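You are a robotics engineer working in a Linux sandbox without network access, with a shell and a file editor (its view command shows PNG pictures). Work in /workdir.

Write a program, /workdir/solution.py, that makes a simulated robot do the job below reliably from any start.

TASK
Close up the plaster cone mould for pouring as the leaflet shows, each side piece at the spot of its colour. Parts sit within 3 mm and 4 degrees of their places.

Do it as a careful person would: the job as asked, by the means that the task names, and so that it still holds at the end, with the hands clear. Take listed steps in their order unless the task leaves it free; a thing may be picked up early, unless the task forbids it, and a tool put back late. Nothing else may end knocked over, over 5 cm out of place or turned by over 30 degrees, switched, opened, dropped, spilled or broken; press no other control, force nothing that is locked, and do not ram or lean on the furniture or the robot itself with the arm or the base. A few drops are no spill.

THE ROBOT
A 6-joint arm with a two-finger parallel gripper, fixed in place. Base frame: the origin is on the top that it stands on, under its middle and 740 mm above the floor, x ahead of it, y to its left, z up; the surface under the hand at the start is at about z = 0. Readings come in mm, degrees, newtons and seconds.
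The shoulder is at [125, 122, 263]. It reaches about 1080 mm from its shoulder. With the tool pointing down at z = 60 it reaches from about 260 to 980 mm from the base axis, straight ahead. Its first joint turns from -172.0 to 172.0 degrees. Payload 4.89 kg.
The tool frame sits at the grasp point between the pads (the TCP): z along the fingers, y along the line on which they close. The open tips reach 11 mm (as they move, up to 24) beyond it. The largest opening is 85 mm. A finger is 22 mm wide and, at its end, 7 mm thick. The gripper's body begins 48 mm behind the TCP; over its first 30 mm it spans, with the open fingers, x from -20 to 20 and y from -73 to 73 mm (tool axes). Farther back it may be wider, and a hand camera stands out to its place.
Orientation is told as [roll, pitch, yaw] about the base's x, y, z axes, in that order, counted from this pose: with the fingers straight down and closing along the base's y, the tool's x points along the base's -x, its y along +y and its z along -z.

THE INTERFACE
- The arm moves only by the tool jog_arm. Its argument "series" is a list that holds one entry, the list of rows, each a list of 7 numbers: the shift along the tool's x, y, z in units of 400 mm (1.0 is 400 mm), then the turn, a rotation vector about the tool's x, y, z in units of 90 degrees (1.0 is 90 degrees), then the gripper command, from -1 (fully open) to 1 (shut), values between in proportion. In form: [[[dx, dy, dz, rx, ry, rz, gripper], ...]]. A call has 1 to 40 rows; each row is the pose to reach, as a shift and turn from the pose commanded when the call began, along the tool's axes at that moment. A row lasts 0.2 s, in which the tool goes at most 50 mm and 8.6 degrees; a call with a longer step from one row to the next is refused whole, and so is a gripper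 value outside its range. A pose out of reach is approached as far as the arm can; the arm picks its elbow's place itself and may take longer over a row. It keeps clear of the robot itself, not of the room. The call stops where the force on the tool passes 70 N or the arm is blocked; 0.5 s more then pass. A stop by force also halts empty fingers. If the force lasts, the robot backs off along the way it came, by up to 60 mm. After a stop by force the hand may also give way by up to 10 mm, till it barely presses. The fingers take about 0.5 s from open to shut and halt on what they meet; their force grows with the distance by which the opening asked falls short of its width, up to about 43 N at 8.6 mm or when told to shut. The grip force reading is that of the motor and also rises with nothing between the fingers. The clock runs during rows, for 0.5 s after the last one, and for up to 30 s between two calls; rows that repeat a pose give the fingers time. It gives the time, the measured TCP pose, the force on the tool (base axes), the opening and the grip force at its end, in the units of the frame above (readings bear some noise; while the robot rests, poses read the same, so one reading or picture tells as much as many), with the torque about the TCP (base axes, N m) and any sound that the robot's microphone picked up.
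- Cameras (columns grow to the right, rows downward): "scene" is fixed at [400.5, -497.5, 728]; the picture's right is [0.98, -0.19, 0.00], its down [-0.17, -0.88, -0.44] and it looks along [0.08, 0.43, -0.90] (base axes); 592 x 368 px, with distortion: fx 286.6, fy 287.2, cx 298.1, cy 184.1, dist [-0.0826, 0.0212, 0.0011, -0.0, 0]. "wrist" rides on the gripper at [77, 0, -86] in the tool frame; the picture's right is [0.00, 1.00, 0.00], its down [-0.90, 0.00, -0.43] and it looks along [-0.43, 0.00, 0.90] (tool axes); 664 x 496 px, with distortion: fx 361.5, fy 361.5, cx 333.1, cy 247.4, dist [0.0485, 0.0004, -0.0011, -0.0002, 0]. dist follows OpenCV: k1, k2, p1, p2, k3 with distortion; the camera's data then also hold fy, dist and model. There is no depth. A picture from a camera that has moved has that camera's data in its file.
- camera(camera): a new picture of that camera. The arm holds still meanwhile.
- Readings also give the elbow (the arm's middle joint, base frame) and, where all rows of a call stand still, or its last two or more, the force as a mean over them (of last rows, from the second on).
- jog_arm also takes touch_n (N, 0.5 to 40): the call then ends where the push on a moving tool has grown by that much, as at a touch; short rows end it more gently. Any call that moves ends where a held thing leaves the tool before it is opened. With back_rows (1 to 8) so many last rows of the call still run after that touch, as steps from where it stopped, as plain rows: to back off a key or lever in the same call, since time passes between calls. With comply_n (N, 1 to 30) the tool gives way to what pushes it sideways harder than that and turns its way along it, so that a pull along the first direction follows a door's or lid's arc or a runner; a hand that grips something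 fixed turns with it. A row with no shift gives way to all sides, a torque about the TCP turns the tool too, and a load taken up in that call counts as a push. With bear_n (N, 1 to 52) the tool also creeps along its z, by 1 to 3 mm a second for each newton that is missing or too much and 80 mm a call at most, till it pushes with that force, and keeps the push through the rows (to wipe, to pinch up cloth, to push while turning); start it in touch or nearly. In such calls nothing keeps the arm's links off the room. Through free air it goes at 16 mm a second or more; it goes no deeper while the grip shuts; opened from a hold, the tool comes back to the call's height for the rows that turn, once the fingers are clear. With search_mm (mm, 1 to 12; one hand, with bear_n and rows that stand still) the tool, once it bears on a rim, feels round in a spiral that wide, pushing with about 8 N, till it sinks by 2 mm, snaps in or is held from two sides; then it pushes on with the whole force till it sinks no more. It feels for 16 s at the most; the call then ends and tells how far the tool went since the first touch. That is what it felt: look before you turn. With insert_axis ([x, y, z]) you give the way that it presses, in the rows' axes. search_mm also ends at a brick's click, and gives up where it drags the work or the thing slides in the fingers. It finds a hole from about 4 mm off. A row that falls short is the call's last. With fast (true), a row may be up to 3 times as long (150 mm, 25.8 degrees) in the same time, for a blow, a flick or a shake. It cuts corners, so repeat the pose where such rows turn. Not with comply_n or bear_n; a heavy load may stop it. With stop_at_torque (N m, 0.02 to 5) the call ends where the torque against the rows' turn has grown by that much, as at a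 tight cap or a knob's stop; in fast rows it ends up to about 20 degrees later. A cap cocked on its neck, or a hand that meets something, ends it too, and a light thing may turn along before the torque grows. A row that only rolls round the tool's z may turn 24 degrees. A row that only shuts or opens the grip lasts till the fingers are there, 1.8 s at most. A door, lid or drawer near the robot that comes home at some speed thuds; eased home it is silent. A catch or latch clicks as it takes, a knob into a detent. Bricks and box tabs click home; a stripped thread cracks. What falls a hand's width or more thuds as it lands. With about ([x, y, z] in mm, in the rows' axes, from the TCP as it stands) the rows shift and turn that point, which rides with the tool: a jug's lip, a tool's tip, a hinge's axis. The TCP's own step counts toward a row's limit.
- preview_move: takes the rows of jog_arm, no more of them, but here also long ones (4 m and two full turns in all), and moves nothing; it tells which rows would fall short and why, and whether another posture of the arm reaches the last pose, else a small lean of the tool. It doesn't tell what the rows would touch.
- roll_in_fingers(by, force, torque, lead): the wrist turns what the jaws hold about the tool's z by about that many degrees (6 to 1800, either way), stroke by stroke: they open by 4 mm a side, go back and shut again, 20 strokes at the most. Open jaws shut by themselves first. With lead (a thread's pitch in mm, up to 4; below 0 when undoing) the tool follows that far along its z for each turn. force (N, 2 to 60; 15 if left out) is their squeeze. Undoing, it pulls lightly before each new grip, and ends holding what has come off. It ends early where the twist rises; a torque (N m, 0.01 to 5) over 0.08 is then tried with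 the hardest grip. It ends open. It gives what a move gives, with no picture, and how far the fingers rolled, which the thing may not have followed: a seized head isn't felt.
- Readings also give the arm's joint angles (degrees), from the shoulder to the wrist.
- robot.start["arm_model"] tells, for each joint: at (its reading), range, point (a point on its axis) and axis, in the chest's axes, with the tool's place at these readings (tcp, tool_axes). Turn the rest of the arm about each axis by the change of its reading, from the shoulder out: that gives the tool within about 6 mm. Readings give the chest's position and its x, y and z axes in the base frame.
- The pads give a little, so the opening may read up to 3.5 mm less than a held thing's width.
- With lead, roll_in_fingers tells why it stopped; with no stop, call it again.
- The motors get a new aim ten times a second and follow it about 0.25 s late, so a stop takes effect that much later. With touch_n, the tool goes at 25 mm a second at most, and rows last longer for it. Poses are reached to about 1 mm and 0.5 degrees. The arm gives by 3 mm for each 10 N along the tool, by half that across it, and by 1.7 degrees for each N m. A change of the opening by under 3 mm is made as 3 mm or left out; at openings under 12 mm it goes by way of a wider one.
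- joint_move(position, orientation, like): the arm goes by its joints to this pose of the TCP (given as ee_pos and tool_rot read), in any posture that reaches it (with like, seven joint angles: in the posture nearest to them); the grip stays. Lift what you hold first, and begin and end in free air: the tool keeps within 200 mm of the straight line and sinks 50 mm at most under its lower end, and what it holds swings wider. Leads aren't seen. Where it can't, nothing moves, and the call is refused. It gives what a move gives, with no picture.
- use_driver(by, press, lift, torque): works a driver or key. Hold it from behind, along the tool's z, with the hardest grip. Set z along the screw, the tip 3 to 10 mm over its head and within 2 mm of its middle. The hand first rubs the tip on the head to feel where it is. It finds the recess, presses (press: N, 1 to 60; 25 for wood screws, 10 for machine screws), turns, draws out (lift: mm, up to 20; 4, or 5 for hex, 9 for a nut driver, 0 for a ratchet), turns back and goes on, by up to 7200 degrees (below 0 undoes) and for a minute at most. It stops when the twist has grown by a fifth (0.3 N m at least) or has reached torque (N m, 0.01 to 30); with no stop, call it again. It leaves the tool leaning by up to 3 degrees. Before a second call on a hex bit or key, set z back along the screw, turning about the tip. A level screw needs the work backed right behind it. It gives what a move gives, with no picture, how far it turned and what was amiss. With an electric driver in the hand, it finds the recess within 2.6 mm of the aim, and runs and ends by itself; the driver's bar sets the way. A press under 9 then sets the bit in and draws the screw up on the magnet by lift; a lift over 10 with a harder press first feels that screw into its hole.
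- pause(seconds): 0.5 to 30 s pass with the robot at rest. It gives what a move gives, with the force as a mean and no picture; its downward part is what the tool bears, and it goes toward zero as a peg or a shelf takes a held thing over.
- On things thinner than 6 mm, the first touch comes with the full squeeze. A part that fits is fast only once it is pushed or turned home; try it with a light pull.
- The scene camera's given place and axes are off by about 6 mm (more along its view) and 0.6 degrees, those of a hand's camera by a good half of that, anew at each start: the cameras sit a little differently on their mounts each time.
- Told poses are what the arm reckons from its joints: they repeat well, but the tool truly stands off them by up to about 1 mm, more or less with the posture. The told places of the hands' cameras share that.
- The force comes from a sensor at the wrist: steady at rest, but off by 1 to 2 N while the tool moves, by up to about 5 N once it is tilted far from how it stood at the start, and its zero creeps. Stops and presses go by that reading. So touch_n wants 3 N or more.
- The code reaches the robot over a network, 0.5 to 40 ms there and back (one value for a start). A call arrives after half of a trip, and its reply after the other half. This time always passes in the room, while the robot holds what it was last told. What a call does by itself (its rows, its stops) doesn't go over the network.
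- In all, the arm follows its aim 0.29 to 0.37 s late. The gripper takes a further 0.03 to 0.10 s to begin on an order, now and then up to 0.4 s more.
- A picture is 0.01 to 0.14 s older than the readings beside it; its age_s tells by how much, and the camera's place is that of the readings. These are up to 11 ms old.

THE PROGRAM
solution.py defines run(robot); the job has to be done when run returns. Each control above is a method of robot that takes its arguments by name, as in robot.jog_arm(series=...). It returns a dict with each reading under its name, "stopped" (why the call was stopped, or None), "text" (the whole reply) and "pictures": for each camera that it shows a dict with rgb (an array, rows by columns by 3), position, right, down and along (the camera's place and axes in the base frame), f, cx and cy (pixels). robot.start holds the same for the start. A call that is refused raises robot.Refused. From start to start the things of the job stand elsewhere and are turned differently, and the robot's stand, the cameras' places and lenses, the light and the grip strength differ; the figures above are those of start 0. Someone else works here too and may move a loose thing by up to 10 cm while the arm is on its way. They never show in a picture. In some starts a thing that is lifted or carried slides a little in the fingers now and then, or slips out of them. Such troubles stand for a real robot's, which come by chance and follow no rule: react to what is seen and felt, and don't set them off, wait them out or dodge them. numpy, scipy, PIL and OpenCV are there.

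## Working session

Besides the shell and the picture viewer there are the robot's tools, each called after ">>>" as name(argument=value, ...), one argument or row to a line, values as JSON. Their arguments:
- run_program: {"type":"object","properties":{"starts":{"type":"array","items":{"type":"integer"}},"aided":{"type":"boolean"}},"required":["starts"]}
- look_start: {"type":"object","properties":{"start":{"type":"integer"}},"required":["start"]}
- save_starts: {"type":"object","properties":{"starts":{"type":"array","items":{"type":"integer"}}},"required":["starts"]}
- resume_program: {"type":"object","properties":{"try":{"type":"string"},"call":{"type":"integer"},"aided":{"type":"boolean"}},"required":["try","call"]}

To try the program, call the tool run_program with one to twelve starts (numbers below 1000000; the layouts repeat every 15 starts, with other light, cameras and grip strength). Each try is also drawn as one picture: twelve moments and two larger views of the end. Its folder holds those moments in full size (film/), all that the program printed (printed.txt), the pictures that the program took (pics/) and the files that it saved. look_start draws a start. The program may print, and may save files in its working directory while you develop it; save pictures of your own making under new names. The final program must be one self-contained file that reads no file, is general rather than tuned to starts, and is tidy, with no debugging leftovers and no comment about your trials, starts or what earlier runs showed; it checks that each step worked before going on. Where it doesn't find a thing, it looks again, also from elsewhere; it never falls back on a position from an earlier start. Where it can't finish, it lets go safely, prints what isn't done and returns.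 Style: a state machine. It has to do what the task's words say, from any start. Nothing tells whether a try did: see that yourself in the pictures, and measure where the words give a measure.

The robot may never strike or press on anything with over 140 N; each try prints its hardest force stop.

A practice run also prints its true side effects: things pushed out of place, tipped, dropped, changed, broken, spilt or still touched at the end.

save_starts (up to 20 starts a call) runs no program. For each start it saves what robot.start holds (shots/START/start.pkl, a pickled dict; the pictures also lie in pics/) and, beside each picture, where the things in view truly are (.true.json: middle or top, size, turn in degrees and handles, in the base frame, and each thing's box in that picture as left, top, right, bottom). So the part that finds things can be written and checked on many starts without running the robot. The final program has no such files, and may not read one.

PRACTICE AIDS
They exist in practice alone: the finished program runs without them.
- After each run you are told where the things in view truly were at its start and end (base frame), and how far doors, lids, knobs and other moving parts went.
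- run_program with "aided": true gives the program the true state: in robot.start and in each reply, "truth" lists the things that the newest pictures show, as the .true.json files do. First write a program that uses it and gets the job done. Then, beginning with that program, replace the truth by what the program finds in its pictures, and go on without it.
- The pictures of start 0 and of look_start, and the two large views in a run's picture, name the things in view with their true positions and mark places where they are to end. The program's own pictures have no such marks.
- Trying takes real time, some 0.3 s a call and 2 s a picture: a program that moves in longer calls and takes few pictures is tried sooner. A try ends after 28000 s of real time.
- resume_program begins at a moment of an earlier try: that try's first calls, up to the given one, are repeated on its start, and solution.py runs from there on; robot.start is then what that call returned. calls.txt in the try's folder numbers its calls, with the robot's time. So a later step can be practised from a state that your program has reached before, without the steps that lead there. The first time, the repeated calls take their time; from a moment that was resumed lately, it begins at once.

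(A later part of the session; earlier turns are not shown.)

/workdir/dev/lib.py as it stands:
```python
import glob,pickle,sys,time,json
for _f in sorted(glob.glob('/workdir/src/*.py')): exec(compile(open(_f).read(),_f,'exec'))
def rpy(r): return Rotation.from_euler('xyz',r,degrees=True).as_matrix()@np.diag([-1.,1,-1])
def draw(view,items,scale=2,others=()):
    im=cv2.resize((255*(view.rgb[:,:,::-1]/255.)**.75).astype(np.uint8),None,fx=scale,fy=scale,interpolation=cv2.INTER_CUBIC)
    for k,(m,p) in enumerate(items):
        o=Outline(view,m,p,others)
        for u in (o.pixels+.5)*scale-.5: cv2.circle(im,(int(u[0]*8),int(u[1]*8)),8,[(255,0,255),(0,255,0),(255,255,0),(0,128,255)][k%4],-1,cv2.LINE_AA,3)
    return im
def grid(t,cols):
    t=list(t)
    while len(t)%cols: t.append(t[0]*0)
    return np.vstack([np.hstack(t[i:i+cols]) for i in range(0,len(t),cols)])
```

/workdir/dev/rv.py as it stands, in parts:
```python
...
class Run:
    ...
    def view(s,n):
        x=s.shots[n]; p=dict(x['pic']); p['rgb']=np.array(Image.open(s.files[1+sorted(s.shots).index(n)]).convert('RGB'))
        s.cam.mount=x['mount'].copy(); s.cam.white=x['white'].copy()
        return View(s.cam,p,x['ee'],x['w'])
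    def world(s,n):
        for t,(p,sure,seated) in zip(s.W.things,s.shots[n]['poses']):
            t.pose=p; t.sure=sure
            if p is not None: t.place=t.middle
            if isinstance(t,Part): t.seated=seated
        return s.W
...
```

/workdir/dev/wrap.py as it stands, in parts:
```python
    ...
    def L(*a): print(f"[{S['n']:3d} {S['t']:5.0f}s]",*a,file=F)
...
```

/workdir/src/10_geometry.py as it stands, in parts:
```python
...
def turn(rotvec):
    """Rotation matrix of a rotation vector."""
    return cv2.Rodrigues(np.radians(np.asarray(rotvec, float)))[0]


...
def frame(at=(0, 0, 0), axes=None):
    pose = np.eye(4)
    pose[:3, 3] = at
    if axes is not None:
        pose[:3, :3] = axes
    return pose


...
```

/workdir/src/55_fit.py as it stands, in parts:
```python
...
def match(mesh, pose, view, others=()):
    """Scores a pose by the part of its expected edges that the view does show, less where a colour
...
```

```bash
cd /workdir && cut -c1-230 runs/018_start3/log.txt | head -32; echo; cut -c1-230 runs/018_start13/log.txt | grep -v search | head -40
```

```text
[  0     0s] FIND_LEAFLET  cpu 1
[  9    15s]    leaflet True leaflet [-19.4 434.8 132.8] yaw 96.0 tilt 0.0
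[  9    15s] SURVEY  cpu 2
[ 11    18s]    look_at [331.5 453.    0. ] (450,) [ 46. 571. 307.   5.   1. 166.]
[ 11    18s]    search foot e0 0.83 [284.4 298.2  17.9] tilt 0  true [284.0, 296.0, 18.0] -84.0 0
[ 11    18s]    search tip insert e0 0.87 [415.8 544.8  12. ] tilt 0  true [416.0, 544.0, 12.0] 46.0 0
[ 11    18s]    search blue piece e0 0.80 [310.9 505.4  47.5] tilt 0  true [310.0, 505.0, 48.0] -27.0 0
[ 11    18s]    search yellow piece e0 0.84 [196.  570.6  47.5] tilt 0  true [194.0, 570.0, 48.0] -92.0 0
[ 11    18s]    search cover e0 0.65 [256.1 759.4  17.9] tilt 0  true [255.0, 760.0, 18.0] -51.0 0
[ 11    18s]    search funnel e0 0.92 [439.4 463.3  30.9] tilt 0  true [440.0, 462.0, 31.0] -173.0 0
[ 11    18s]    search block e0 0.72 [384.8 670.1  16. ] tilt 0  true [385.0, 670.0, 16.0] 90.0 0
[ 13    30s]    look_at [358.4 155.8   0. ] (450,) [  6. 373. 307.   5.   2. 166.]
[ 13    30s]    search red piece e0 0.79 [320.1 124.4  47.5] tilt 0  true [319.0, 124.0, 48.0] -137.0 0
[ 13    30s]    search green piece e0 0.82 [450.4 241.9  47.6] tilt 0  true [450.0, 242.0, 48.0] 16.0 0
[ 13    30s]    search hoop e0 0.69 [256.8 -18.6   9.1] tilt 0  true [256.0, -19.0, 9.0] 155.0 0
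[ 15    38s]    look_at [272.4 741.6   0. ] (450,) [ 65. 820. 306.   5.   1. 165.]
[ 15    38s]    search plaster cone e0 0.98 [-38.7 771.3  48.6] tilt 0 
[ 16    41s]    text: 's body; short by 18.0 mm and 1.0 degrees) ; joints allow a turn about the tool's z of: [10.0, -340.0] ; chest position: [-0.1, -0.1, 263.0] ; chest axes: [[1.0, 0.0, 0.0], [0.0, 1.0, 0.0], [0.0, 0.0, 1.0]]
[ 16    41s]   HALT in look_at : the arm fell short of its goal
[ 16    41s] RECOVER  cpu 15
[ 18    43s]    text: 's body; short by 12.0 mm and 0.0 degrees) ; joints allow a turn about the tool's z of: [10.0, -340.0] ; chest position: [-0.1, -0.1, 263.0] ; chest axes: [[1.0, 0.0, 0.0], [0.0, 1.0, 0.0], [0.0, 0.0, 1.0]]
[ 18    43s]   HALT in recover : the arm fell short of its goal
[ 18    43s] RECOVER  cpu 15
[ 20    46s]    text: 's body; short by 13.0 mm and 0.0 degrees) ; joints allow a turn about the tool's z of: [10.0, -340.0] ; chest position: [-0.1, -0.1, 263.0] ; chest axes: [[1.0, 0.0, 0.0], [0.0, 1.0, 0.0], [0.0, 0.0, 1.0]]
[ 20    46s]   HALT in recover : the arm fell short of its goal
[ 20    46s] RECOVER  cpu 15
[ 22    48s]    text: 's body; short by 13.0 mm and 0.0 degrees) ; joints allow a turn about the tool's z of: [10.0, -340.0] ; chest position: [-0.1, -0.1, 263.0] ; chest axes: [[1.0, 0.0, 0.0], [0.0, 1.0, 0.0], [0.0, 0.0, 1.0]]
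[ 22    48s]   HALT in recover : the arm fell short of its goal
[ 22    48s] RECOVER  cpu 15
[ 24    50s]    text: 's body; short by 13.0 mm and 0.0 degrees) ; joints allow a turn about the tool's z of: [10.0, -340.0] ; chest position: [-0.1, -0.1, 263.0] ; chest axes: [[1.0, 0.0, 0.0], [0.0, 1.0, 0.0], [0.0, 0.0, 1.0]]
[ 24    50s]   HALT in recover : the arm fell short of its goal
[ 24    50s] RECOVER  cpu 15

[  0     0s] FIND_LEAFLET  cpu 1
[  9    14s]    leaflet True leaflet [  6.5 416.8 132.5] yaw 106.9 tilt 0.0
[  9    14s] SURVEY  cpu 2
[  9    14s]    look_at [333.2 508.    0. ] (450,) NONE
[  9    14s]    look_at [325.4 615.2   0. ] (450,) NONE
[ 12    27s]    look_at [389.1 375.3   0. ] (450,) [-11. 259. 227.  -1.  19. -92.]
[ 12    27s]    look_at [192.9 664.    0. ] (450,) NONE
[ 12    27s]    look_at [256.7 772.3   0. ] (450,) NONE
[ 12    27s]    look_at [145.8 578.5   0. ] (450,) NONE
[ 12    27s]    look_at [380.1 776.9   0. ] (450,) NONE
[ 12    27s]    look_at [113.  768.5   0. ] (450,) NONE
[ 12    27s]    look_at [251.6 839.3   0. ] (450,) NONE
[ 12    27s]    look_at [108.9 831.6   0. ] (450,) NONE
[ 12    27s]    look_at [555.3 702.3   0. ] (450,) NONE
[ 12    27s]    look_at [394.  843.4   0. ] (450,) NONE
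[ 12    27s]    look_at [  5.1 704.9   0. ] (450,) NONE
[ 14    54s]    look_at [404.4  32.8   0. ] (450,) [-29. 287. 307.  -1.  -6. -89.]
[ 14    54s]    look_at [ 93.9 867.5   0. ] (450,) NONE
[ 14    54s]    look_at [676.3 438.1   0. ] (450,) NONE
[ 14    54s]    look_at [228.9 891.6   0. ] (450,) NONE
[ 14    54s]    look_at [560.1 751.6   0. ] (450,) NONE
[ 14    54s]    look_at [-46.2 792.1   0. ] (450,) NONE
[ 14    54s]    look_at [410.1 877.2   0. ] (450,) NONE
[ 14    54s]    look_at [667.8 630.7   0. ] (450,) NONE
[ 14    54s]    look_at [-53.1 836.7   0. ] (450,) NONE
[ 14    54s]    look_at [ 10.1 919.1   0. ] (450,) NONE
[ 14    54s]    look_at [724.6 548.6   0. ] (450,) NONE
[ 14    54s]    look_at [575.5 784.5   0. ] (450,) NONE
[ 14    54s]    look_at [-73.9 861.9   0. ] (450,) NONE
[ 14    54s]    look_at [673.1 684.7   0. ] (450,) NONE
[ 16    77s]    look_at [730.4 137.7   0. ] (450,) [-16. 628. 278.  -1.   7. -96.]
[ 16    77s]    look_at [789.3 495.7   0. ] (450,) NONE
[ 16    77s]    look_at [-82.2 896.1   0. ] (450,) NONE
[ 16    77s]    look_at [670.8 714.2   0. ] (450,) NONE
[ 16    77s]    look_at [-144.3  758.7    0. ] (450,) NONE
[ 16    77s]    look_at [-155.4  820.6    0. ] (450,) NONE
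[ 16    77s]    look_at [754.1 603.9   0. ] (450,) NONE
[ 16    77s]    look_at [-163.7  849.9    0. ] (450,) NONE
[ 16    77s]    look_at [806.3 538.4   0. ] (450,) NONE
[ 16    77s]    look_at [760.1 649.9   0. ] (450,) NONE
```

```bash
cd /workdir && grep -n "block" runs/018_start1/log.txt | cut -c1-200 | head -20; awk '/LOCATE funnel/{p=1} p' runs/018_start1/log.txt | grep -v look_at | cut -c1-230 | head -75
```

```text
16:[ 15    34s]    search block e0 0.53 [799.8 142.6  16. ] tilt 0  true [805.0, 155.0, 16.0] 64.0 0
19:[ 19    41s]    search block e0 0.54 [809.9 158.2  35.4] tilt 1  true [805.0, 155.0, 16.0] 64.0 0
34:[ 29    59s]        block none
[339   391s] LOCATE funnel cpu 38
[341   395s] PLAN funnel cpu 38
[341   395s]    move foot funnel [843.9 193.7  30.3] yaw -0.5 tilt 0.0 true [844.0, 194.0, 31.0] 180.0 0 pick [  4. 797.  44.  -0.  -0.  65.] put [-12. 454. 174.   0.  -0.  63.] open 76 cost 0
[341   395s] PICK funnel cpu 39
[343   399s]    measure funnel n1 0.84 sh 1.00 moved [-0.4  0.7 -0. ]  true [844.0, 194.0, 31.0] 180.0 0
[345   400s]    measure funnel n1 0.87 sh 1.00 moved [-0.  -0.2 -0.1]  true [844.0, 194.0, 31.0] 180.0 0
[349   405s]    watch 0.79 sh 0.79 w 57.2 hold [ 0.6 -0.1 -0.4] [-0.   0.2 -0.4] low -0.9 at [843.4 194.7  30.1]  true [844.0, 195.0, 31.0] 180.0 0 Fz -0.1
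[349   405s] CARRY funnel cpu 39
[351   406s]    watch 0.80 sh 0.79 w 57.2 hold [ 0.6 -0.1 -0.4] [-0.   0.2 -0.4] low 12.8 at [837.8 196.8  43.9]  true [838.0, 197.0, 45.0] 180.0 0 Fz -1.3
[353   408s]    watch 0.83 sh 0.84 w 57.2 hold [ 0.2 -0.1 -0.4] [ 0.7  8.5 -0.8] low 13.0 at [787.1 180.1  44.5]  true [787.0, 180.0, 45.0] 178.0 9 Fz -0.9
[355   409s]    watch 0.24/0.29/0.23/0.84 sh 0.83 w 57.2 hold [-0.8  0.1 -0. ] [ 0.5 23.1 -9.2] low 13.1 at [752.3 152.3  44.7]  true [752.0, 153.0, 46.0] 177.0 15 Fz -0.2
[355   409s]   HALT in carry : the funnel has slid in the fingers
[355   409s] RECOVER funnel cpu 40
[356   411s]    stop: stopped in row 4: the force on the tool changed by as much as was aske [757.  146.1  72. ] [0.1 0.5 0.3]
[356   411s]    let go, off [ 173.6  181.6 -120.1] [12.   8.8 19.4]
[358   414s] INSPECT funnel cpu 40
[362   421s]    measure foot n2 0.75 sh 1.00 moved [-0.5 -0.   0.4]  true [532.0, 31.0, 18.0] -60.0 0
[362   421s]    measure cover n2 0.63 sh 1.00 moved [ 0. -0.  0.] off [-0.5  0.5 -0.3] [ 0.4  0.1 30.2]  true [533.0, 33.0, 135.0] -22.0 0
[362   421s]    measure hoop n2 0.84 sh 0.49 moved [0.3 0.1 0.2] off [-0.2  0.7 -0.2] [ 0.1  0.1 -0.4]  true [533.0, 32.0, 87.0] 119.0 0
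[362   421s] CHOOSE funnel cpu 41
[362   421s] LOCATE funnel cpu 41
[364   424s]    search funnel e1 0.79 [787.5 180.   15.7] tilt 68  true [787.0, 180.0, 17.0] -55.0 68
[370   436s]    measure funnel n3 0.83 sh 1.00 moved [-0.6 -0.  -0.5]  true [787.0, 180.0, 17.0] -55.0 68
[370   436s] PLAN funnel cpu 42
[370   436s]    move foot funnel [786.9 180.   15.2] yaw 124.5 tilt 68.2 true [787.0, 180.0, 17.0] -55.0 68 pick [  7. 815.   6. -12.  -6. -27.] put [-42. 317.  68.   6.  55. -83.] open 76 cost 0
[370   436s] PICK funnel cpu 42
[372   439s]    measure funnel n1 0.84 sh 1.00 moved [-0.6 -0.1  0.4]  true [787.0, 180.0, 17.0] -55.0 68
[374   440s]    measure funnel n1 0.86 sh 1.00 moved [-0.  -0.5  0.4]  true [787.0, 180.0, 17.0] -55.0 68
[378   445s]    watch 0.56/0.56/0.22/0.56/0.40/0.22/0.56/0.35 sh 0.98 w 57.6 hold [0.5 0.1 1.1] [1.3 0.1 1.2] low -2.6 at [786.  178.9  15.8]  true [786.0, 180.0, 17.0] -56.0 68 Fz -0.5
[378   445s] CARRY funnel cpu 43
[380   447s]    watch 0.62/0.63/0.22/0.63/0.43/0.26/0.61/0.35 sh 0.98 w 57.6 hold [ 0.4 -0.2  1.3] [-0.6  0.2 -0.1] low 12.2 at [781.3 172.9  30.6]  true [782.0, 173.0, 32.0] -56.0 68 Fz -1.0
[382   449s]    watch 0.69 sh 0.99 w 57.6 hold [0.6 0.3 1. ] [3.  0.  2.4] low 14.3 at [732.9 111.2  39.1]  true [733.0, 111.0, 40.0] -54.0 50 Fz -1.2
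[384   451s]    watch 0.65 sh 0.94 w 57.6 hold [-0.2  0.4  0.6] [3.5 6.8 2.6] low 16.9 at [710.3  44.4  44.3]  true [710.0, 45.0, 45.0] -49.0 41 Fz -1.5
[386   454s]    watch 0.68 sh 0.94 w 57.6 hold [-0.3  0.4  0.7] [3.5 6.8 2.6] low 51.8 at [665.7  23.3  82.9]  true [665.0, 23.0, 84.0] -45.0 22 Fz -2.1
[388   455s]    watch 0.81 sh 0.96 w 57.6 hold [-0.4  0.6  0.8] [5.  6.9 3.5] low 101.4 at [623.4  30.9 133.1]  true [622.0, 31.0, 134.0] -43.0 11 Fz -2.0
[390   457s]    watch 0.77 sh 0.93 w 57.6 hold [-0.3  1.   0.6] [6.9 6.8 4.6] low 147.6 at [588.5  32.3 178.8]  true [588.0, 32.0, 180.0] -40.0 1 Fz -1.9
[392   459s]    watch 0.69 sh 0.92 w 57.6 hold [-0.3  1.2  0.6] [8.4 6.8 5.4] low 167.6 at [532.7  32.8 198.7]  true [532.0, 32.0, 200.0] -38.0 0 Fz -1.9
[392   459s] PLACE funnel cpu 44
[394   460s]    watch 0.75 sh 0.94 w 57.6 hold [-0.3  1.3  0.7] [9.4 6.8 6.1] low 167.5 at [531.8  32.3 198.6]  true [531.0, 32.0, 200.0] -36.0 1 Fz -2.0
[394   460s]    align 0.54 sh 0.16 foot moved [0.1 0.1 0.1] [ 0.  0. -0.] part off [ 0.4  0.8 37.8] [ 0.3 -0.  -1.4]
[396   462s]    watch 0.77 sh 0.93 w 57.6 hold [-0.3  1.1  0.6] [7.6 6.8 4.9] low 156.7 at [533.4  32.1 187.8]  true [533.0, 31.0, 189.0] -35.0 0 Fz -1.3
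[396   462s]    align 0.59 sh 0.19 foot moved [-0.9  1.4 -0.3] [ 0.   0.  -0.3] part off [-1.3  1.  27.3] [-0.2  0.2  2.2]
[402   468s]    watch 0.62/0.32/0.24/0.62/0.31/0.22/0.35/0.17 sh 0.50 w 57.6 hold [-0.2  1.   0.6] [7.3 6.9 4.9] low 126.7 at [533.9  33.5 157.7]  true [533.0, 33.0, 159.0] -37.0 0 Fz -1.6
[402   468s]    let go, off [-0.4 -0.4 -2.7] [-0.1  0.1  0.5]
[404   472s] INSPECT funnel cpu 45
[408   481s]    measure foot n2 0.73 sh 1.00 moved [-0.7 -1.2  0.5]  true [532.0, 31.0, 18.0] -60.0 0
[408   481s]    measure funnel n2 0.45 sh 0.91 moved [-1.3 -2.3  2.2] off [ 1.7 -2.1 -0.5] [  -0.1   -0.7 -164.5]  true [533.0, 33.0, 158.0] -37.0 0
[408   481s]    measure cover n2 0.65 sh 0.68 moved [-0.1  0.1  0.1] off [-0.5  0.3 -0.2] [ 0.  -0.1 30.1]  true [533.0, 33.0, 135.0] -22.0 0
[408   481s]    measure hoop n2 0.83 sh 0.54 moved [-0.3  0.  -0. ] off [-0.3  0.4 -0.2] [ 0.1  0.  -0.2]  true [533.0, 32.0, 87.0] 119.0 0
[408   481s] CHOOSE funnel cpu 46
[408   481s] LOCATE funnel cpu 46
[415   496s]    measure funnel n3 0.94 sh 1.00 moved [ 1.3  3.  -3.6]  true [533.0, 33.0, 158.0] -37.0 0
[415   496s] PLAN funnel cpu 46
[415   496s]    move foot funnel [533.2  32.8 156.8] yaw 134.2 tilt 0.2 true [533.0, 33.0, 158.0] -37.0 0 pick [ -13.  454.  170.    0.    0. -117.] put [ -12.  454.  174.    0.   -0. -117.] open 76 cost 0
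[415   496s] PICK funnel cpu 47
[417   498s]    measure funnel n1 0.94 sh 1.00 moved [-0.2  0.2 -0.4]  true [533.0, 33.0, 158.0] -37.0 0
[419   500s]    measure funnel n1 0.91 sh 1.00 moved [ 0.  -0.1  0.3]  true [533.0, 33.0, 158.0] -37.0 0
[426   507s]    watch 0.84 sh 0.73 w 55.1 hold [ 0.3 -0.2 -0.6] [-0.8 -0.3  1.3] low 126.0 at [533.6  32.7 157. ]  true [533.0, 33.0, 158.0] -38.0 1 Fz -0.6
[426   507s] CARRY funnel cpu 48
[428   508s]    watch 0.86 sh 0.76 w 55.1 hold [ 0.3 -0.2 -0.6] [-0.9 -0.2  1.4] low 153.3 at [533.6  32.8 184.4]  true [533.0, 33.0, 186.0] -38.0 1 Fz -1.5
[430   510s]    watch 0.87 sh 0.77 w 55.1 hold [ 0.3 -0.2 -0.6] [-0.9 -0.2  1.6] low 168.4 at [532.2  31.8 199.5]  true [532.0, 32.0, 201.0] -37.0 1 Fz -1.8
[430   510s] PLACE funnel cpu 48
[432   511s]    watch 0.87 sh 0.77 w 55.1 hold [ 0.3 -0.2 -0.7] [-0.9 -0.2  1.6] low 167.3 at [532.6  32.2 198.3]  true [532.0, 33.0, 199.0] -36.0 0 Fz -1.0
[432   511s]    align 0.73 sh 0.88 foot moved [ 0.2 -0.1 -0. ] [-0.1 -0.1  0.1] part off [-0.1  0.  37.4] [-0.5 -0.1 -0. ]
[434   512s]    watch 0.87 sh 0.77 w 55.1 hold [ 0.3 -0.2 -0.6] [-0.8 -0.2  1.5] low 157.2 at [533.2  33.1 188.3]  true [533.0, 33.0, 189.0] -36.0 1 Fz -0.4
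[434   512s]    align 0.72 sh 0.87 foot moved [ 0.2  0.  -0.1] [-0.1 -0.1  0. ] part off [-0.1 -0.4 27.5] [0.1 0.1 0.1]
[440   519s]    watch 0.85 sh 0.73 w 55.1 hold [ 0.3 -0.2 -0.7] [-0.9 -0.1  1.5] low 126.0 at [532.7  33.3 157. ]  true [532.0, 34.0, 158.0] -37.0 0 Fz 0.1
[440   519s]    let go, off [ 0.8 -0.6 -3.8] [-0.3 -0.2 -0.3]
[442   522s] INSPECT funnel cpu 49
[447   533s]    measure foot n2 0.68 sh 1.00 moved [-0.2  0.3 -0.3]  true [532.0, 31.0, 18.0] -60.0 0
[447   533s]    measure funnel n2 0.48 sh 0.91 moved [-0.7 -2.4  3.2] off [ 1.  -1.9 -0.6] [   0.1   -0.7 -165.4]  true [532.0, 33.0, 158.0] -37.0 0
[447   533s]    measure cover n2 0.63 sh 0.67 moved [0.1 0.2 0. ] off [-0.6  0.6 -0.2] [ 0.1 -0.1 30. ]  true [533.0, 33.0, 135.0] -22.0 0
[447   533s]    measure hoop n2 0.84 sh 0.51 moved [ 0.1  0.  -0.1] off [-0.3  0.5 -0.3] [ 0.1 -0.1 -0.3]  true [533.0, 32.0, 87.0] 119.0 0
[447   533s] CHOOSE funnel cpu 50
[447   533s] LOCATE funnel cpu 50
```

```bash
cd /workdir/dev && sed -n '14,18p' ../runs/018_start3/calls.txt; cat > t21.py <<'EOF'
from rv import *
r=Run('018_start13'); ns=sorted(r.shots)[:4]; V=[r.view(n) for n in ns]
W=r.world(sorted(r.shots)[4]); L=W.leaflet
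true=frame((-4,454,0),turn(Z*107))
for p in (L.pose,true): print([tuple(np.round(match(L.mesh,p,v)[:2],2)) for v in V])
cv2.imwrite('img/z.png',grid([draw(v,[(L.mesh,L.pose),(L.mesh,true)],1) for v in V],2))
r=Run('018_start3'); x=r.shots[15]
EOF
python t21.py; grep -o "row [0-9]* .\{0,200\}" ../runs/018_start3/printed.txt | head -3; ls ../runs/018_start3
```

```text
14 37.6 s jog_arm
15 37.6 s camera
16 41.1 s jog_arm
17 42.4 s jog_arm
18 43.3 s jog_arm
[(np.float64(0.41), np.float64(0.4)), (np.float64(0.0), np.float64(0.0)), (np.float64(0.19), np.float64(0.17)), (np.float64(0.36), np.float64(0.62))]
[(np.float64(0.42), np.float64(0.37)), (np.float64(0.0), np.float64(0.0)), (np.float64(0.17), np.float64(0.11)), (np.float64(0.35), np.float64(0.5))]
calls.txt
film
film.png
log.txt
pics
printed.txt
shots.pkl
solution.py
```

View /workdir/dev/img/z.png

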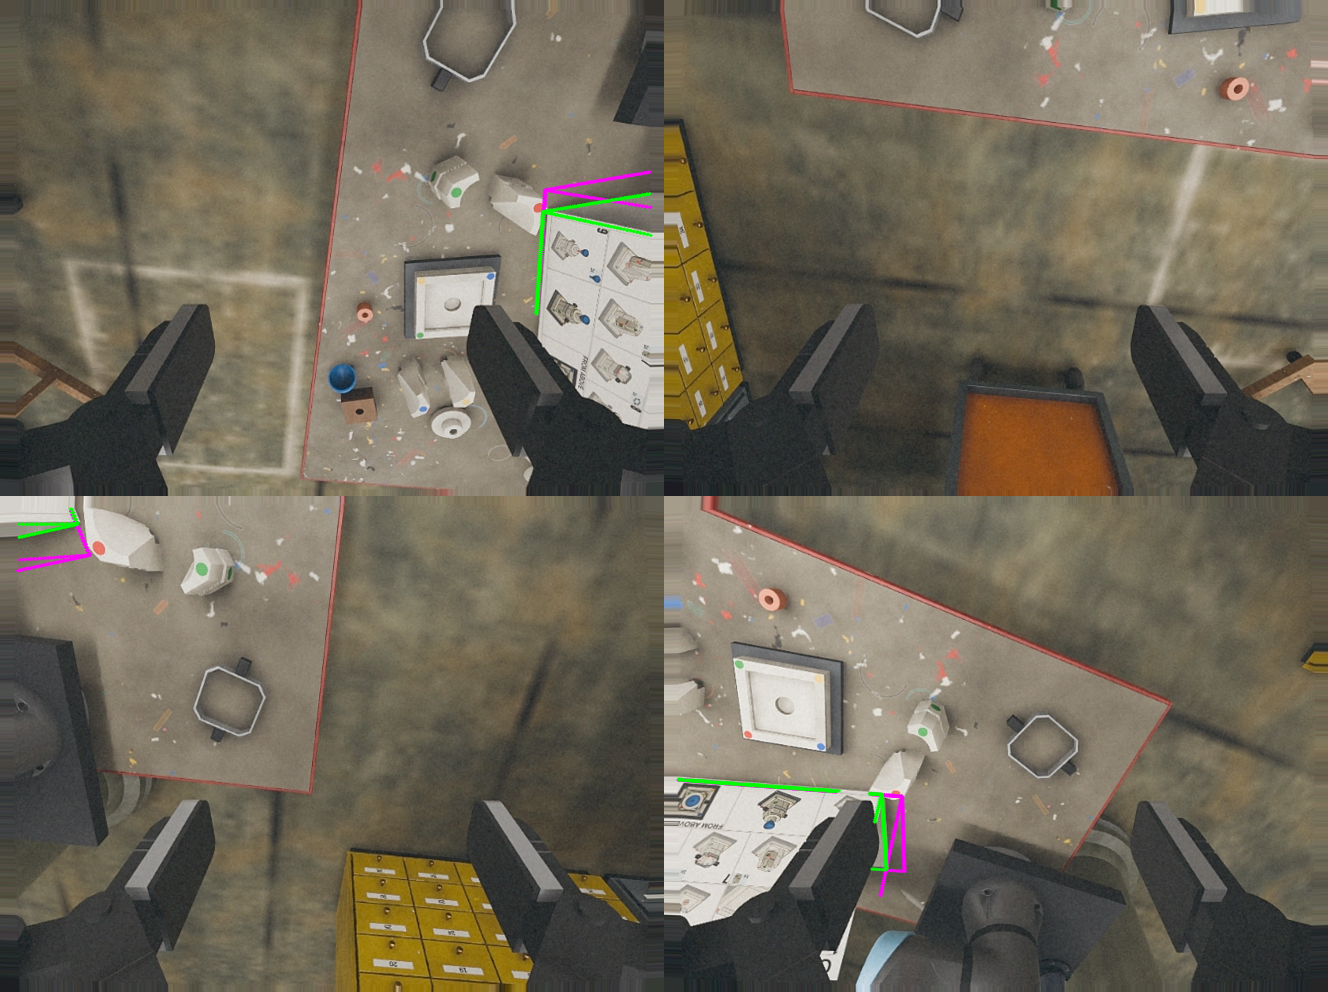

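View /workdir/runs/018_start3/film.png

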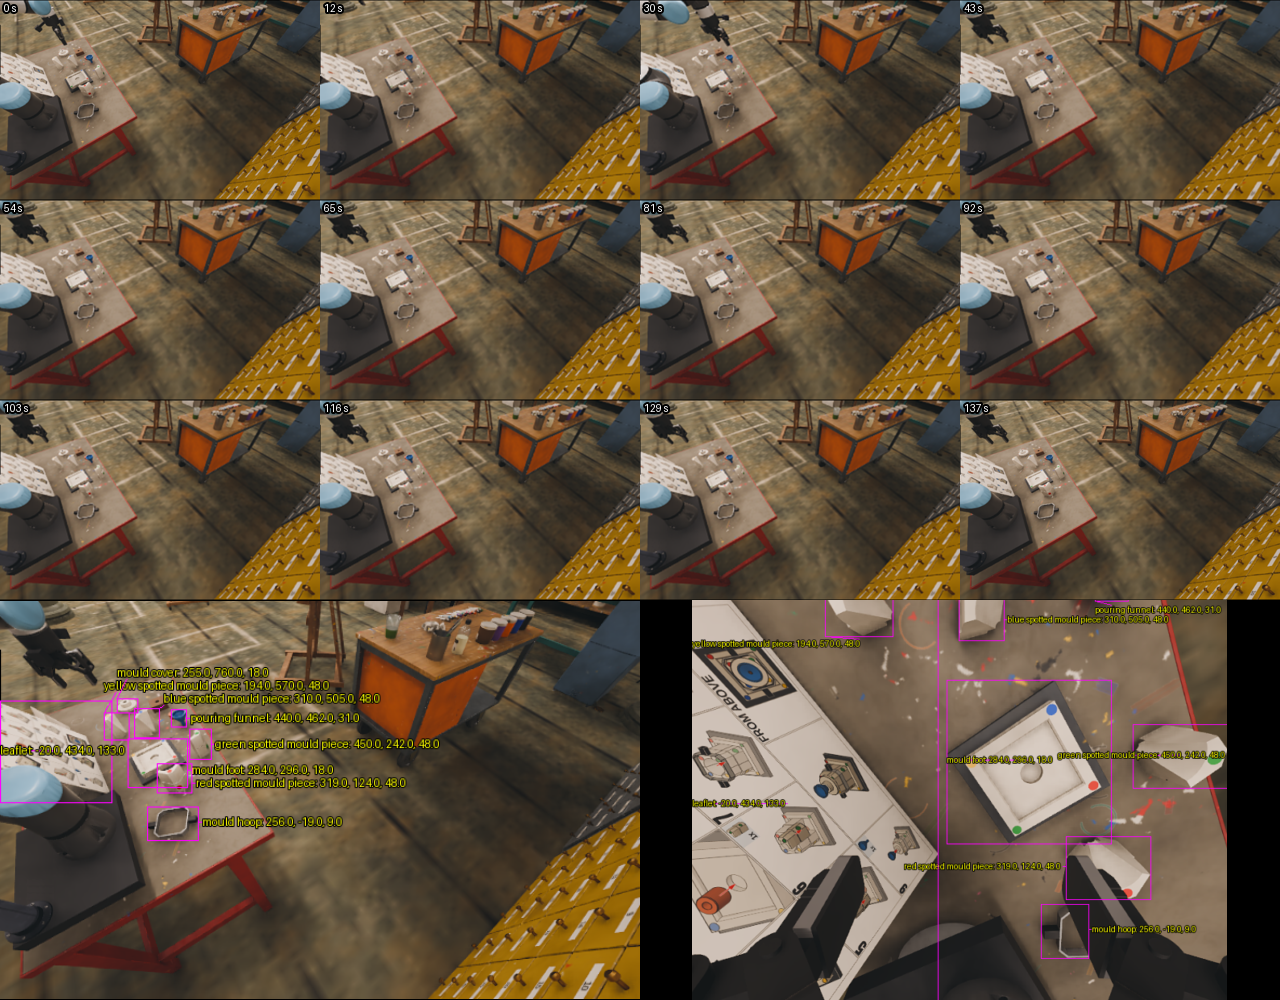

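```bash
cd /workdir && wc -l src/* dev/*.py && cat build.sh && cat src/00_head.py src/10_geometry.py src/20_mesh.py
```

```text
    19 src/00_head.py
    87 src/10_geometry.py
   133 src/20_mesh.py
    90 src/30_things.py
   106 src/40_hand.py
    85 src/45_catalogue.py
   156 src/50_view.py
   120 src/55_fit.py
   198 src/60_world.py
   130 src/70_arm.py
   256 src/75_pilot.py
    96 src/78_scout.py
   330 src/80_job.py
    43 dev/base.py
    59 dev/cal0.py
    59 dev/cal0b.py
    59 dev/cal0c.py
    59 dev/cal0d.py
    26 dev/cal1.py
    26 dev/cal1b.py
    16 dev/crop.py
    10 dev/ex1.py
    30 dev/ex2.py
    29 dev/ex3.py
    16 dev/ex4.py
    10 dev/ex5.py
    11 dev/ex6.py
   102 dev/job1.py
    33 dev/job2.py
    18 dev/job3.py
    41 dev/job4.py
    20 dev/job5.py
    13 dev/lib.py
    14 dev/mont.py
     8 dev/ov.py
    12 dev/r1.py
    11 dev/r2.py
    34 dev/rv.py
    36 dev/sf.py
    67 dev/shapefit.py
    27 dev/shapefit2.py
    20 dev/shapefit3.py
    10 dev/shapefit4.py
    68 dev/shapefitb.py
    67 dev/shapefitc.py
    68 dev/shapefitd.py
    10 dev/slips.py
    23 dev/sv.py
     7 dev/sv2.py
    12 dev/t10.py
    13 dev/t11.py
    21 dev/t12.py
    18 dev/t13.py
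    49 dev/t14.py
     9 dev/t15.py
    21 dev/t16.py
     8 dev/t17.py
    12 dev/t18.py
    32 dev/t19.py
    14 dev/t20.py
     7 dev/t21.py
     9 dev/t6.py
    13 dev/t7.py
     6 dev/t8.py
    18 dev/t9.py
    73 dev/wrap.py
  3303 total
#!/bin/sh
cd /workdir
if [ "$1" = dev ]; then cat src/*.py dev/wrap.py > solution.py; else cat src/*.py > solution.py; fi
python -c "import ast;ast.parse(open('solution.py').read())" && wc -l solution.py
"""Closes up the plaster cone mould as its leaflet shows.

Every thing is found in the wrist camera's pictures by matching its shape. The parts go onto the
foot one by one: tip insert, red, blue, yellow and green side pieces, hoop, cover, funnel.
Lengths are in mm, angles in degrees; a pose is a 4 x 4 matrix in the base frame.
"""
import collections
import enum
import functools
import heapq
import itertools
import math

import cv2
import numpy as np
from scipy import ndimage
from scipy.spatial import ConvexHull, cKDTree
from scipy.spatial.transform import Rotation


# ---------------------------------------------------------------- geometry

X, Y, Z = np.eye(3)


def length(v):
    return np.linalg.norm(v, axis=-1)


def unit(v):
    v = np.asarray(v, float)
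    return v / np.maximum(length(v)[..., None], 1e-12)


def turn(rotvec):
    """Rotation matrix of a rotation vector."""
    return cv2.Rodrigues(np.radians(np.asarray(rotvec, float)))[0]


def rotvec_of(matrix):
    return Rotation.from_matrix(matrix[:3, :3]).as_rotvec(degrees=True)


def frame(at=(0, 0, 0), axes=None):
    pose = np.eye(4)
    pose[:3, 3] = at
    if axes is not None:
        pose[:3, :3] = axes
    return pose


def inverse(pose):
    return frame(-pose[:3, :3].T @ pose[:3, 3], pose[:3, :3].T)


def carry(pose, points):
    return np.asarray(points, float) @ pose[:3, :3].T + pose[:3, 3]


def shifted(pose, by):
    return frame(pose[:3, 3] + by, pose[:3, :3])


def backed(pose, by):
    """The pose drawn back along its own z."""
    return shifted(pose, -by * pose[:3, 2])


def heading(degrees):
    return np.array([math.cos(math.radians(degrees)), math.sin(math.radians(degrees)), 0.0])


def bearing(v):
    return math.degrees(math.atan2(v[1], v[0]))


def angle_between(a, b):
    return math.degrees(math.acos(max(-1.0, min(1.0, unit(a) @ unit(b)))))


def tilt_of(pose):
    return angle_between(pose[:3, 2], Z)


def wrapped(degrees):
    return (degrees + 180) % 360 - 180


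def rotation_onto(a, b):
    """The least rotation that takes direction a to direction b."""
    axis = np.cross(a, b)
    if length(axis) < 1e-9:
        axis = np.cross(a, X if abs(unit(a)[0]) < 0.9 else Y)
    return turn(unit(axis) * angle_between(a, b))


def disc_grid(radius, step):
    """Level offsets on a square grid within a circle."""
    line = np.arange(-(radius // step), radius // step + 1) * step
    points = np.stack(np.meshgrid(line, line, [0.0]), axis=-1).reshape(-1, 3)
    return points[length(points) <= radius]


def thinned(items, most):
    return items[::len(items) // most + 1]

# ---------------------------------------------------------------- meshes

class Mesh:
    """Triangles of a solid, with sample points on its edges and faces."""

    def __init__(self):
        self.vertices = np.zeros((0, 3))
        self.faces = []
        self.face_tones = []

    def add(self, points, faces, tone):
        first = len(self.vertices)
        self.vertices = np.vstack([self.vertices, np.reshape(points, (-1, 3))])
        self.faces += [[first + i for i in face] for face in faces]
        self.face_tones += [tone] * len(faces)
        return self

    def join(self, other, pose):
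        self.add(carry(pose, other.vertices), other.faces, None)
        self.face_tones[-len(other.faces):] = other.face_tones
        return self

    def sweep(self, grid, tone, full_turn=True):
        """grid[i][j]: point j of a closed profile (up outside, down inside) at station i."""
        n, m = np.shape(grid)[:2]
        faces = [[i * m + j, (i + 1) % n * m + j, (i + 1) % n * m + (j + 1) % m, i * m + (j + 1) % m]
                 for i in range(n if full_turn else n - 1) for j in range(m)]
        if not full_turn:
            for j in range(m // 2 - 1):
                quad = [j, j + 1, m - 2 - j, m - 1 - j]
                faces += [quad, [(n - 1) * m + k for k in quad[::-1]]]
        return self.add(grid, faces, tone)

    def lathe(self, profile, tone, sides=40):
        swell = 2 / (1 + math.cos(math.pi / sides))
        return self.sweep([[heading(360 * i / sides) * r * swell + Z * z for r, z in profile]
                           for i in range(sides)], tone)

    def box(self, low, high, tone):
        corners = list(itertools.product(*zip(low, high)))
        faces = [[0, 1, 3, 2], [4, 6, 7, 5], [0, 4, 5, 1], [2, 3, 7, 6], [0, 2, 6, 4], [1, 5, 7, 3]]
        return self.add(corners, faces, tone)

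    def spot(self, middle, normal, radius, tone):
        axes = rotation_onto(Z, normal)
        rim = [middle + axes @ (heading(15 * i) * radius * 1.004 + 0.1 * Z) for i in range(24)]
        return self.add(rim, [list(range(24))], tone)

    def finish(self, spacing):
        v = self.vertices
        normals = unit([np.cross(v[f], v[np.roll(f, -1)]).sum(axis=0) for f in self.faces])
        fans = np.array([(f[0], f[k], f[k + 1], i)
                         for i, f in enumerate(self.faces) for k in range(1, len(f) - 1)])
        self.triangles = v[fans[:, :3]]
        self.normals = normals[fans[:, 3]]
        self.tones = np.array(self.face_tones)[fans[:, 3]]
        self.hull = ConvexHull(v)
        self.corners = v[self.hull.vertices]
        self.middle = (v.min(axis=0) + v.max(axis=0)) / 2
        self.radius = length(v - self.middle).max()
        self.sample_edges(normals, spacing)
        self.sample_faces(spacing)
        return self

    def sample_edges(self, normals, spacing):
        v, neighbours, samples = self.vertices, {}, []
        for i, face in enumerate(self.faces):
            for a, b in zip(face, np.roll(face, -1)):
                neighbours.setdefault((min(a, b), max(a, b)), []).append(i)
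        for (a, b), sides in neighbours.items():
            span = length(v[b] - v[a])
            bend = angle_between(normals[sides[0]], normals[sides[-1]]) if len(sides) > 1 else 180
            if bend > 0.5 and span > 0.5:
                n = max(1, round(span / spacing))
                hollow = (v[self.faces[sides[-1]]].mean(axis=0) - v[a]) @ normals[sides[0]] > 0.01
                samples += [(a, b, sides[0], sides[-1], (k + 0.5) / n, span / n, bend, hollow) for k in range(n)]
        a, b, left, right, part, self.lengths, bend, hollow = np.array(samples).T
        a, b, left, right = (k.astype(int) for k in (a, b, left, right))
        self.points = v[a] + (v[b] - v[a]) * part[:, None]
        self.tangents = unit(v[b] - v[a])
        self.sides = normals[left], normals[right]
        self.crease = bend > 25
        self.faint = (bend < 60) | (hollow > 0)

    def sample_faces(self, spacing):
        """Scatters points over the faces: many for distances, a few of each tone for matching."""
        dice = np.random.default_rng(0)
        a, b, c = self.triangles.transpose(1, 0, 2)
        areas = length(np.cross(b - a, c - a)) / 2
        owners = dice.choice(len(areas), round(2 * areas.sum() / spacing ** 2), p=areas / areas.sum())
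        scattered = np.einsum("ij,ijk->ik", dice.dirichlet((1, 1, 1), len(owners)), self.triangles[owners])
        self.surface = np.vstack([scattered, self.points])
        self.tree = cKDTree(self.surface)
        few = np.concatenate([np.flatnonzero(self.tones[owners] == tone)[:100] for tone in set(self.tones)])
        self.patches, self.patch_owners = scattered[few], owners[few]

    def cast(self, eye, points):
        """For the rays from eye through points: the triangle met first (or -1) and how far
        along the way to the point that is."""
        front = np.flatnonzero(((eye - self.triangles[:, 0]) * self.normals).sum(axis=1) > 1e-3)
        a, b, c = (self.triangles[front] - eye).transpose(1, 0, 2)
        volume = (a * np.cross(b, c)).sum(axis=1)[:, None]
        volume[np.abs(volume) < 1e-6] = -1e-6
        rays = points - eye
        u, v, w = (rays @ (np.cross(p, q) / volume).T for p, q in ((b, c), (c, a), (a, b)))
        nearness = np.where((u >= 0) & (v >= 0) & (w >= 0), u + v + w, 0)
        if not nearness.size:
            return np.full(len(points), -1), np.full(len(points), np.inf)
        best = nearness.argmax(axis=1)
        nearest = nearness[np.arange(len(points)), best]
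        return np.where(nearest > 0, front[best], -1), 1 / np.maximum(nearest, 1e-9)

    def hides(self, eye, points):
        return self.cast(eye, points)[1] < 1 - 0.7 / length(points - eye)

    def visible_edges(self, eye, most=2000):
        """Indices of the samples on creases and on the silhouette, as seen from eye, and their
        weights: their lengths, less on faint creases."""
        towards = unit(eye - self.points)
        left, right = ((towards * side).sum(axis=1) for side in self.sides)
        silhouette = left * right < 0
        shown = thinned(np.flatnonzero(self.crease & (np.maximum(left, right) > 0.08) | silhouette), most)
        shown = shown[~self.hides(eye, self.points[shown])]
        return shown, (self.lengths * np.where(self.faint & ~silhouette, 0.25, 1))[shown]

    def visible_patches(self, eye):
        """Points on the faces that are seen from eye, and their tones."""
        facing = (unit(eye - self.patches) * self.normals[self.patch_owners]).sum(axis=1) > 0.3
        points, owners = self.patches[facing], self.patch_owners[facing]
        met, part = self.cast(eye, points)
        shown = (part > 0.998) & (self.tones[met] == self.tones[owners])
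        return points[shown], self.tones[owners[shown]]
```

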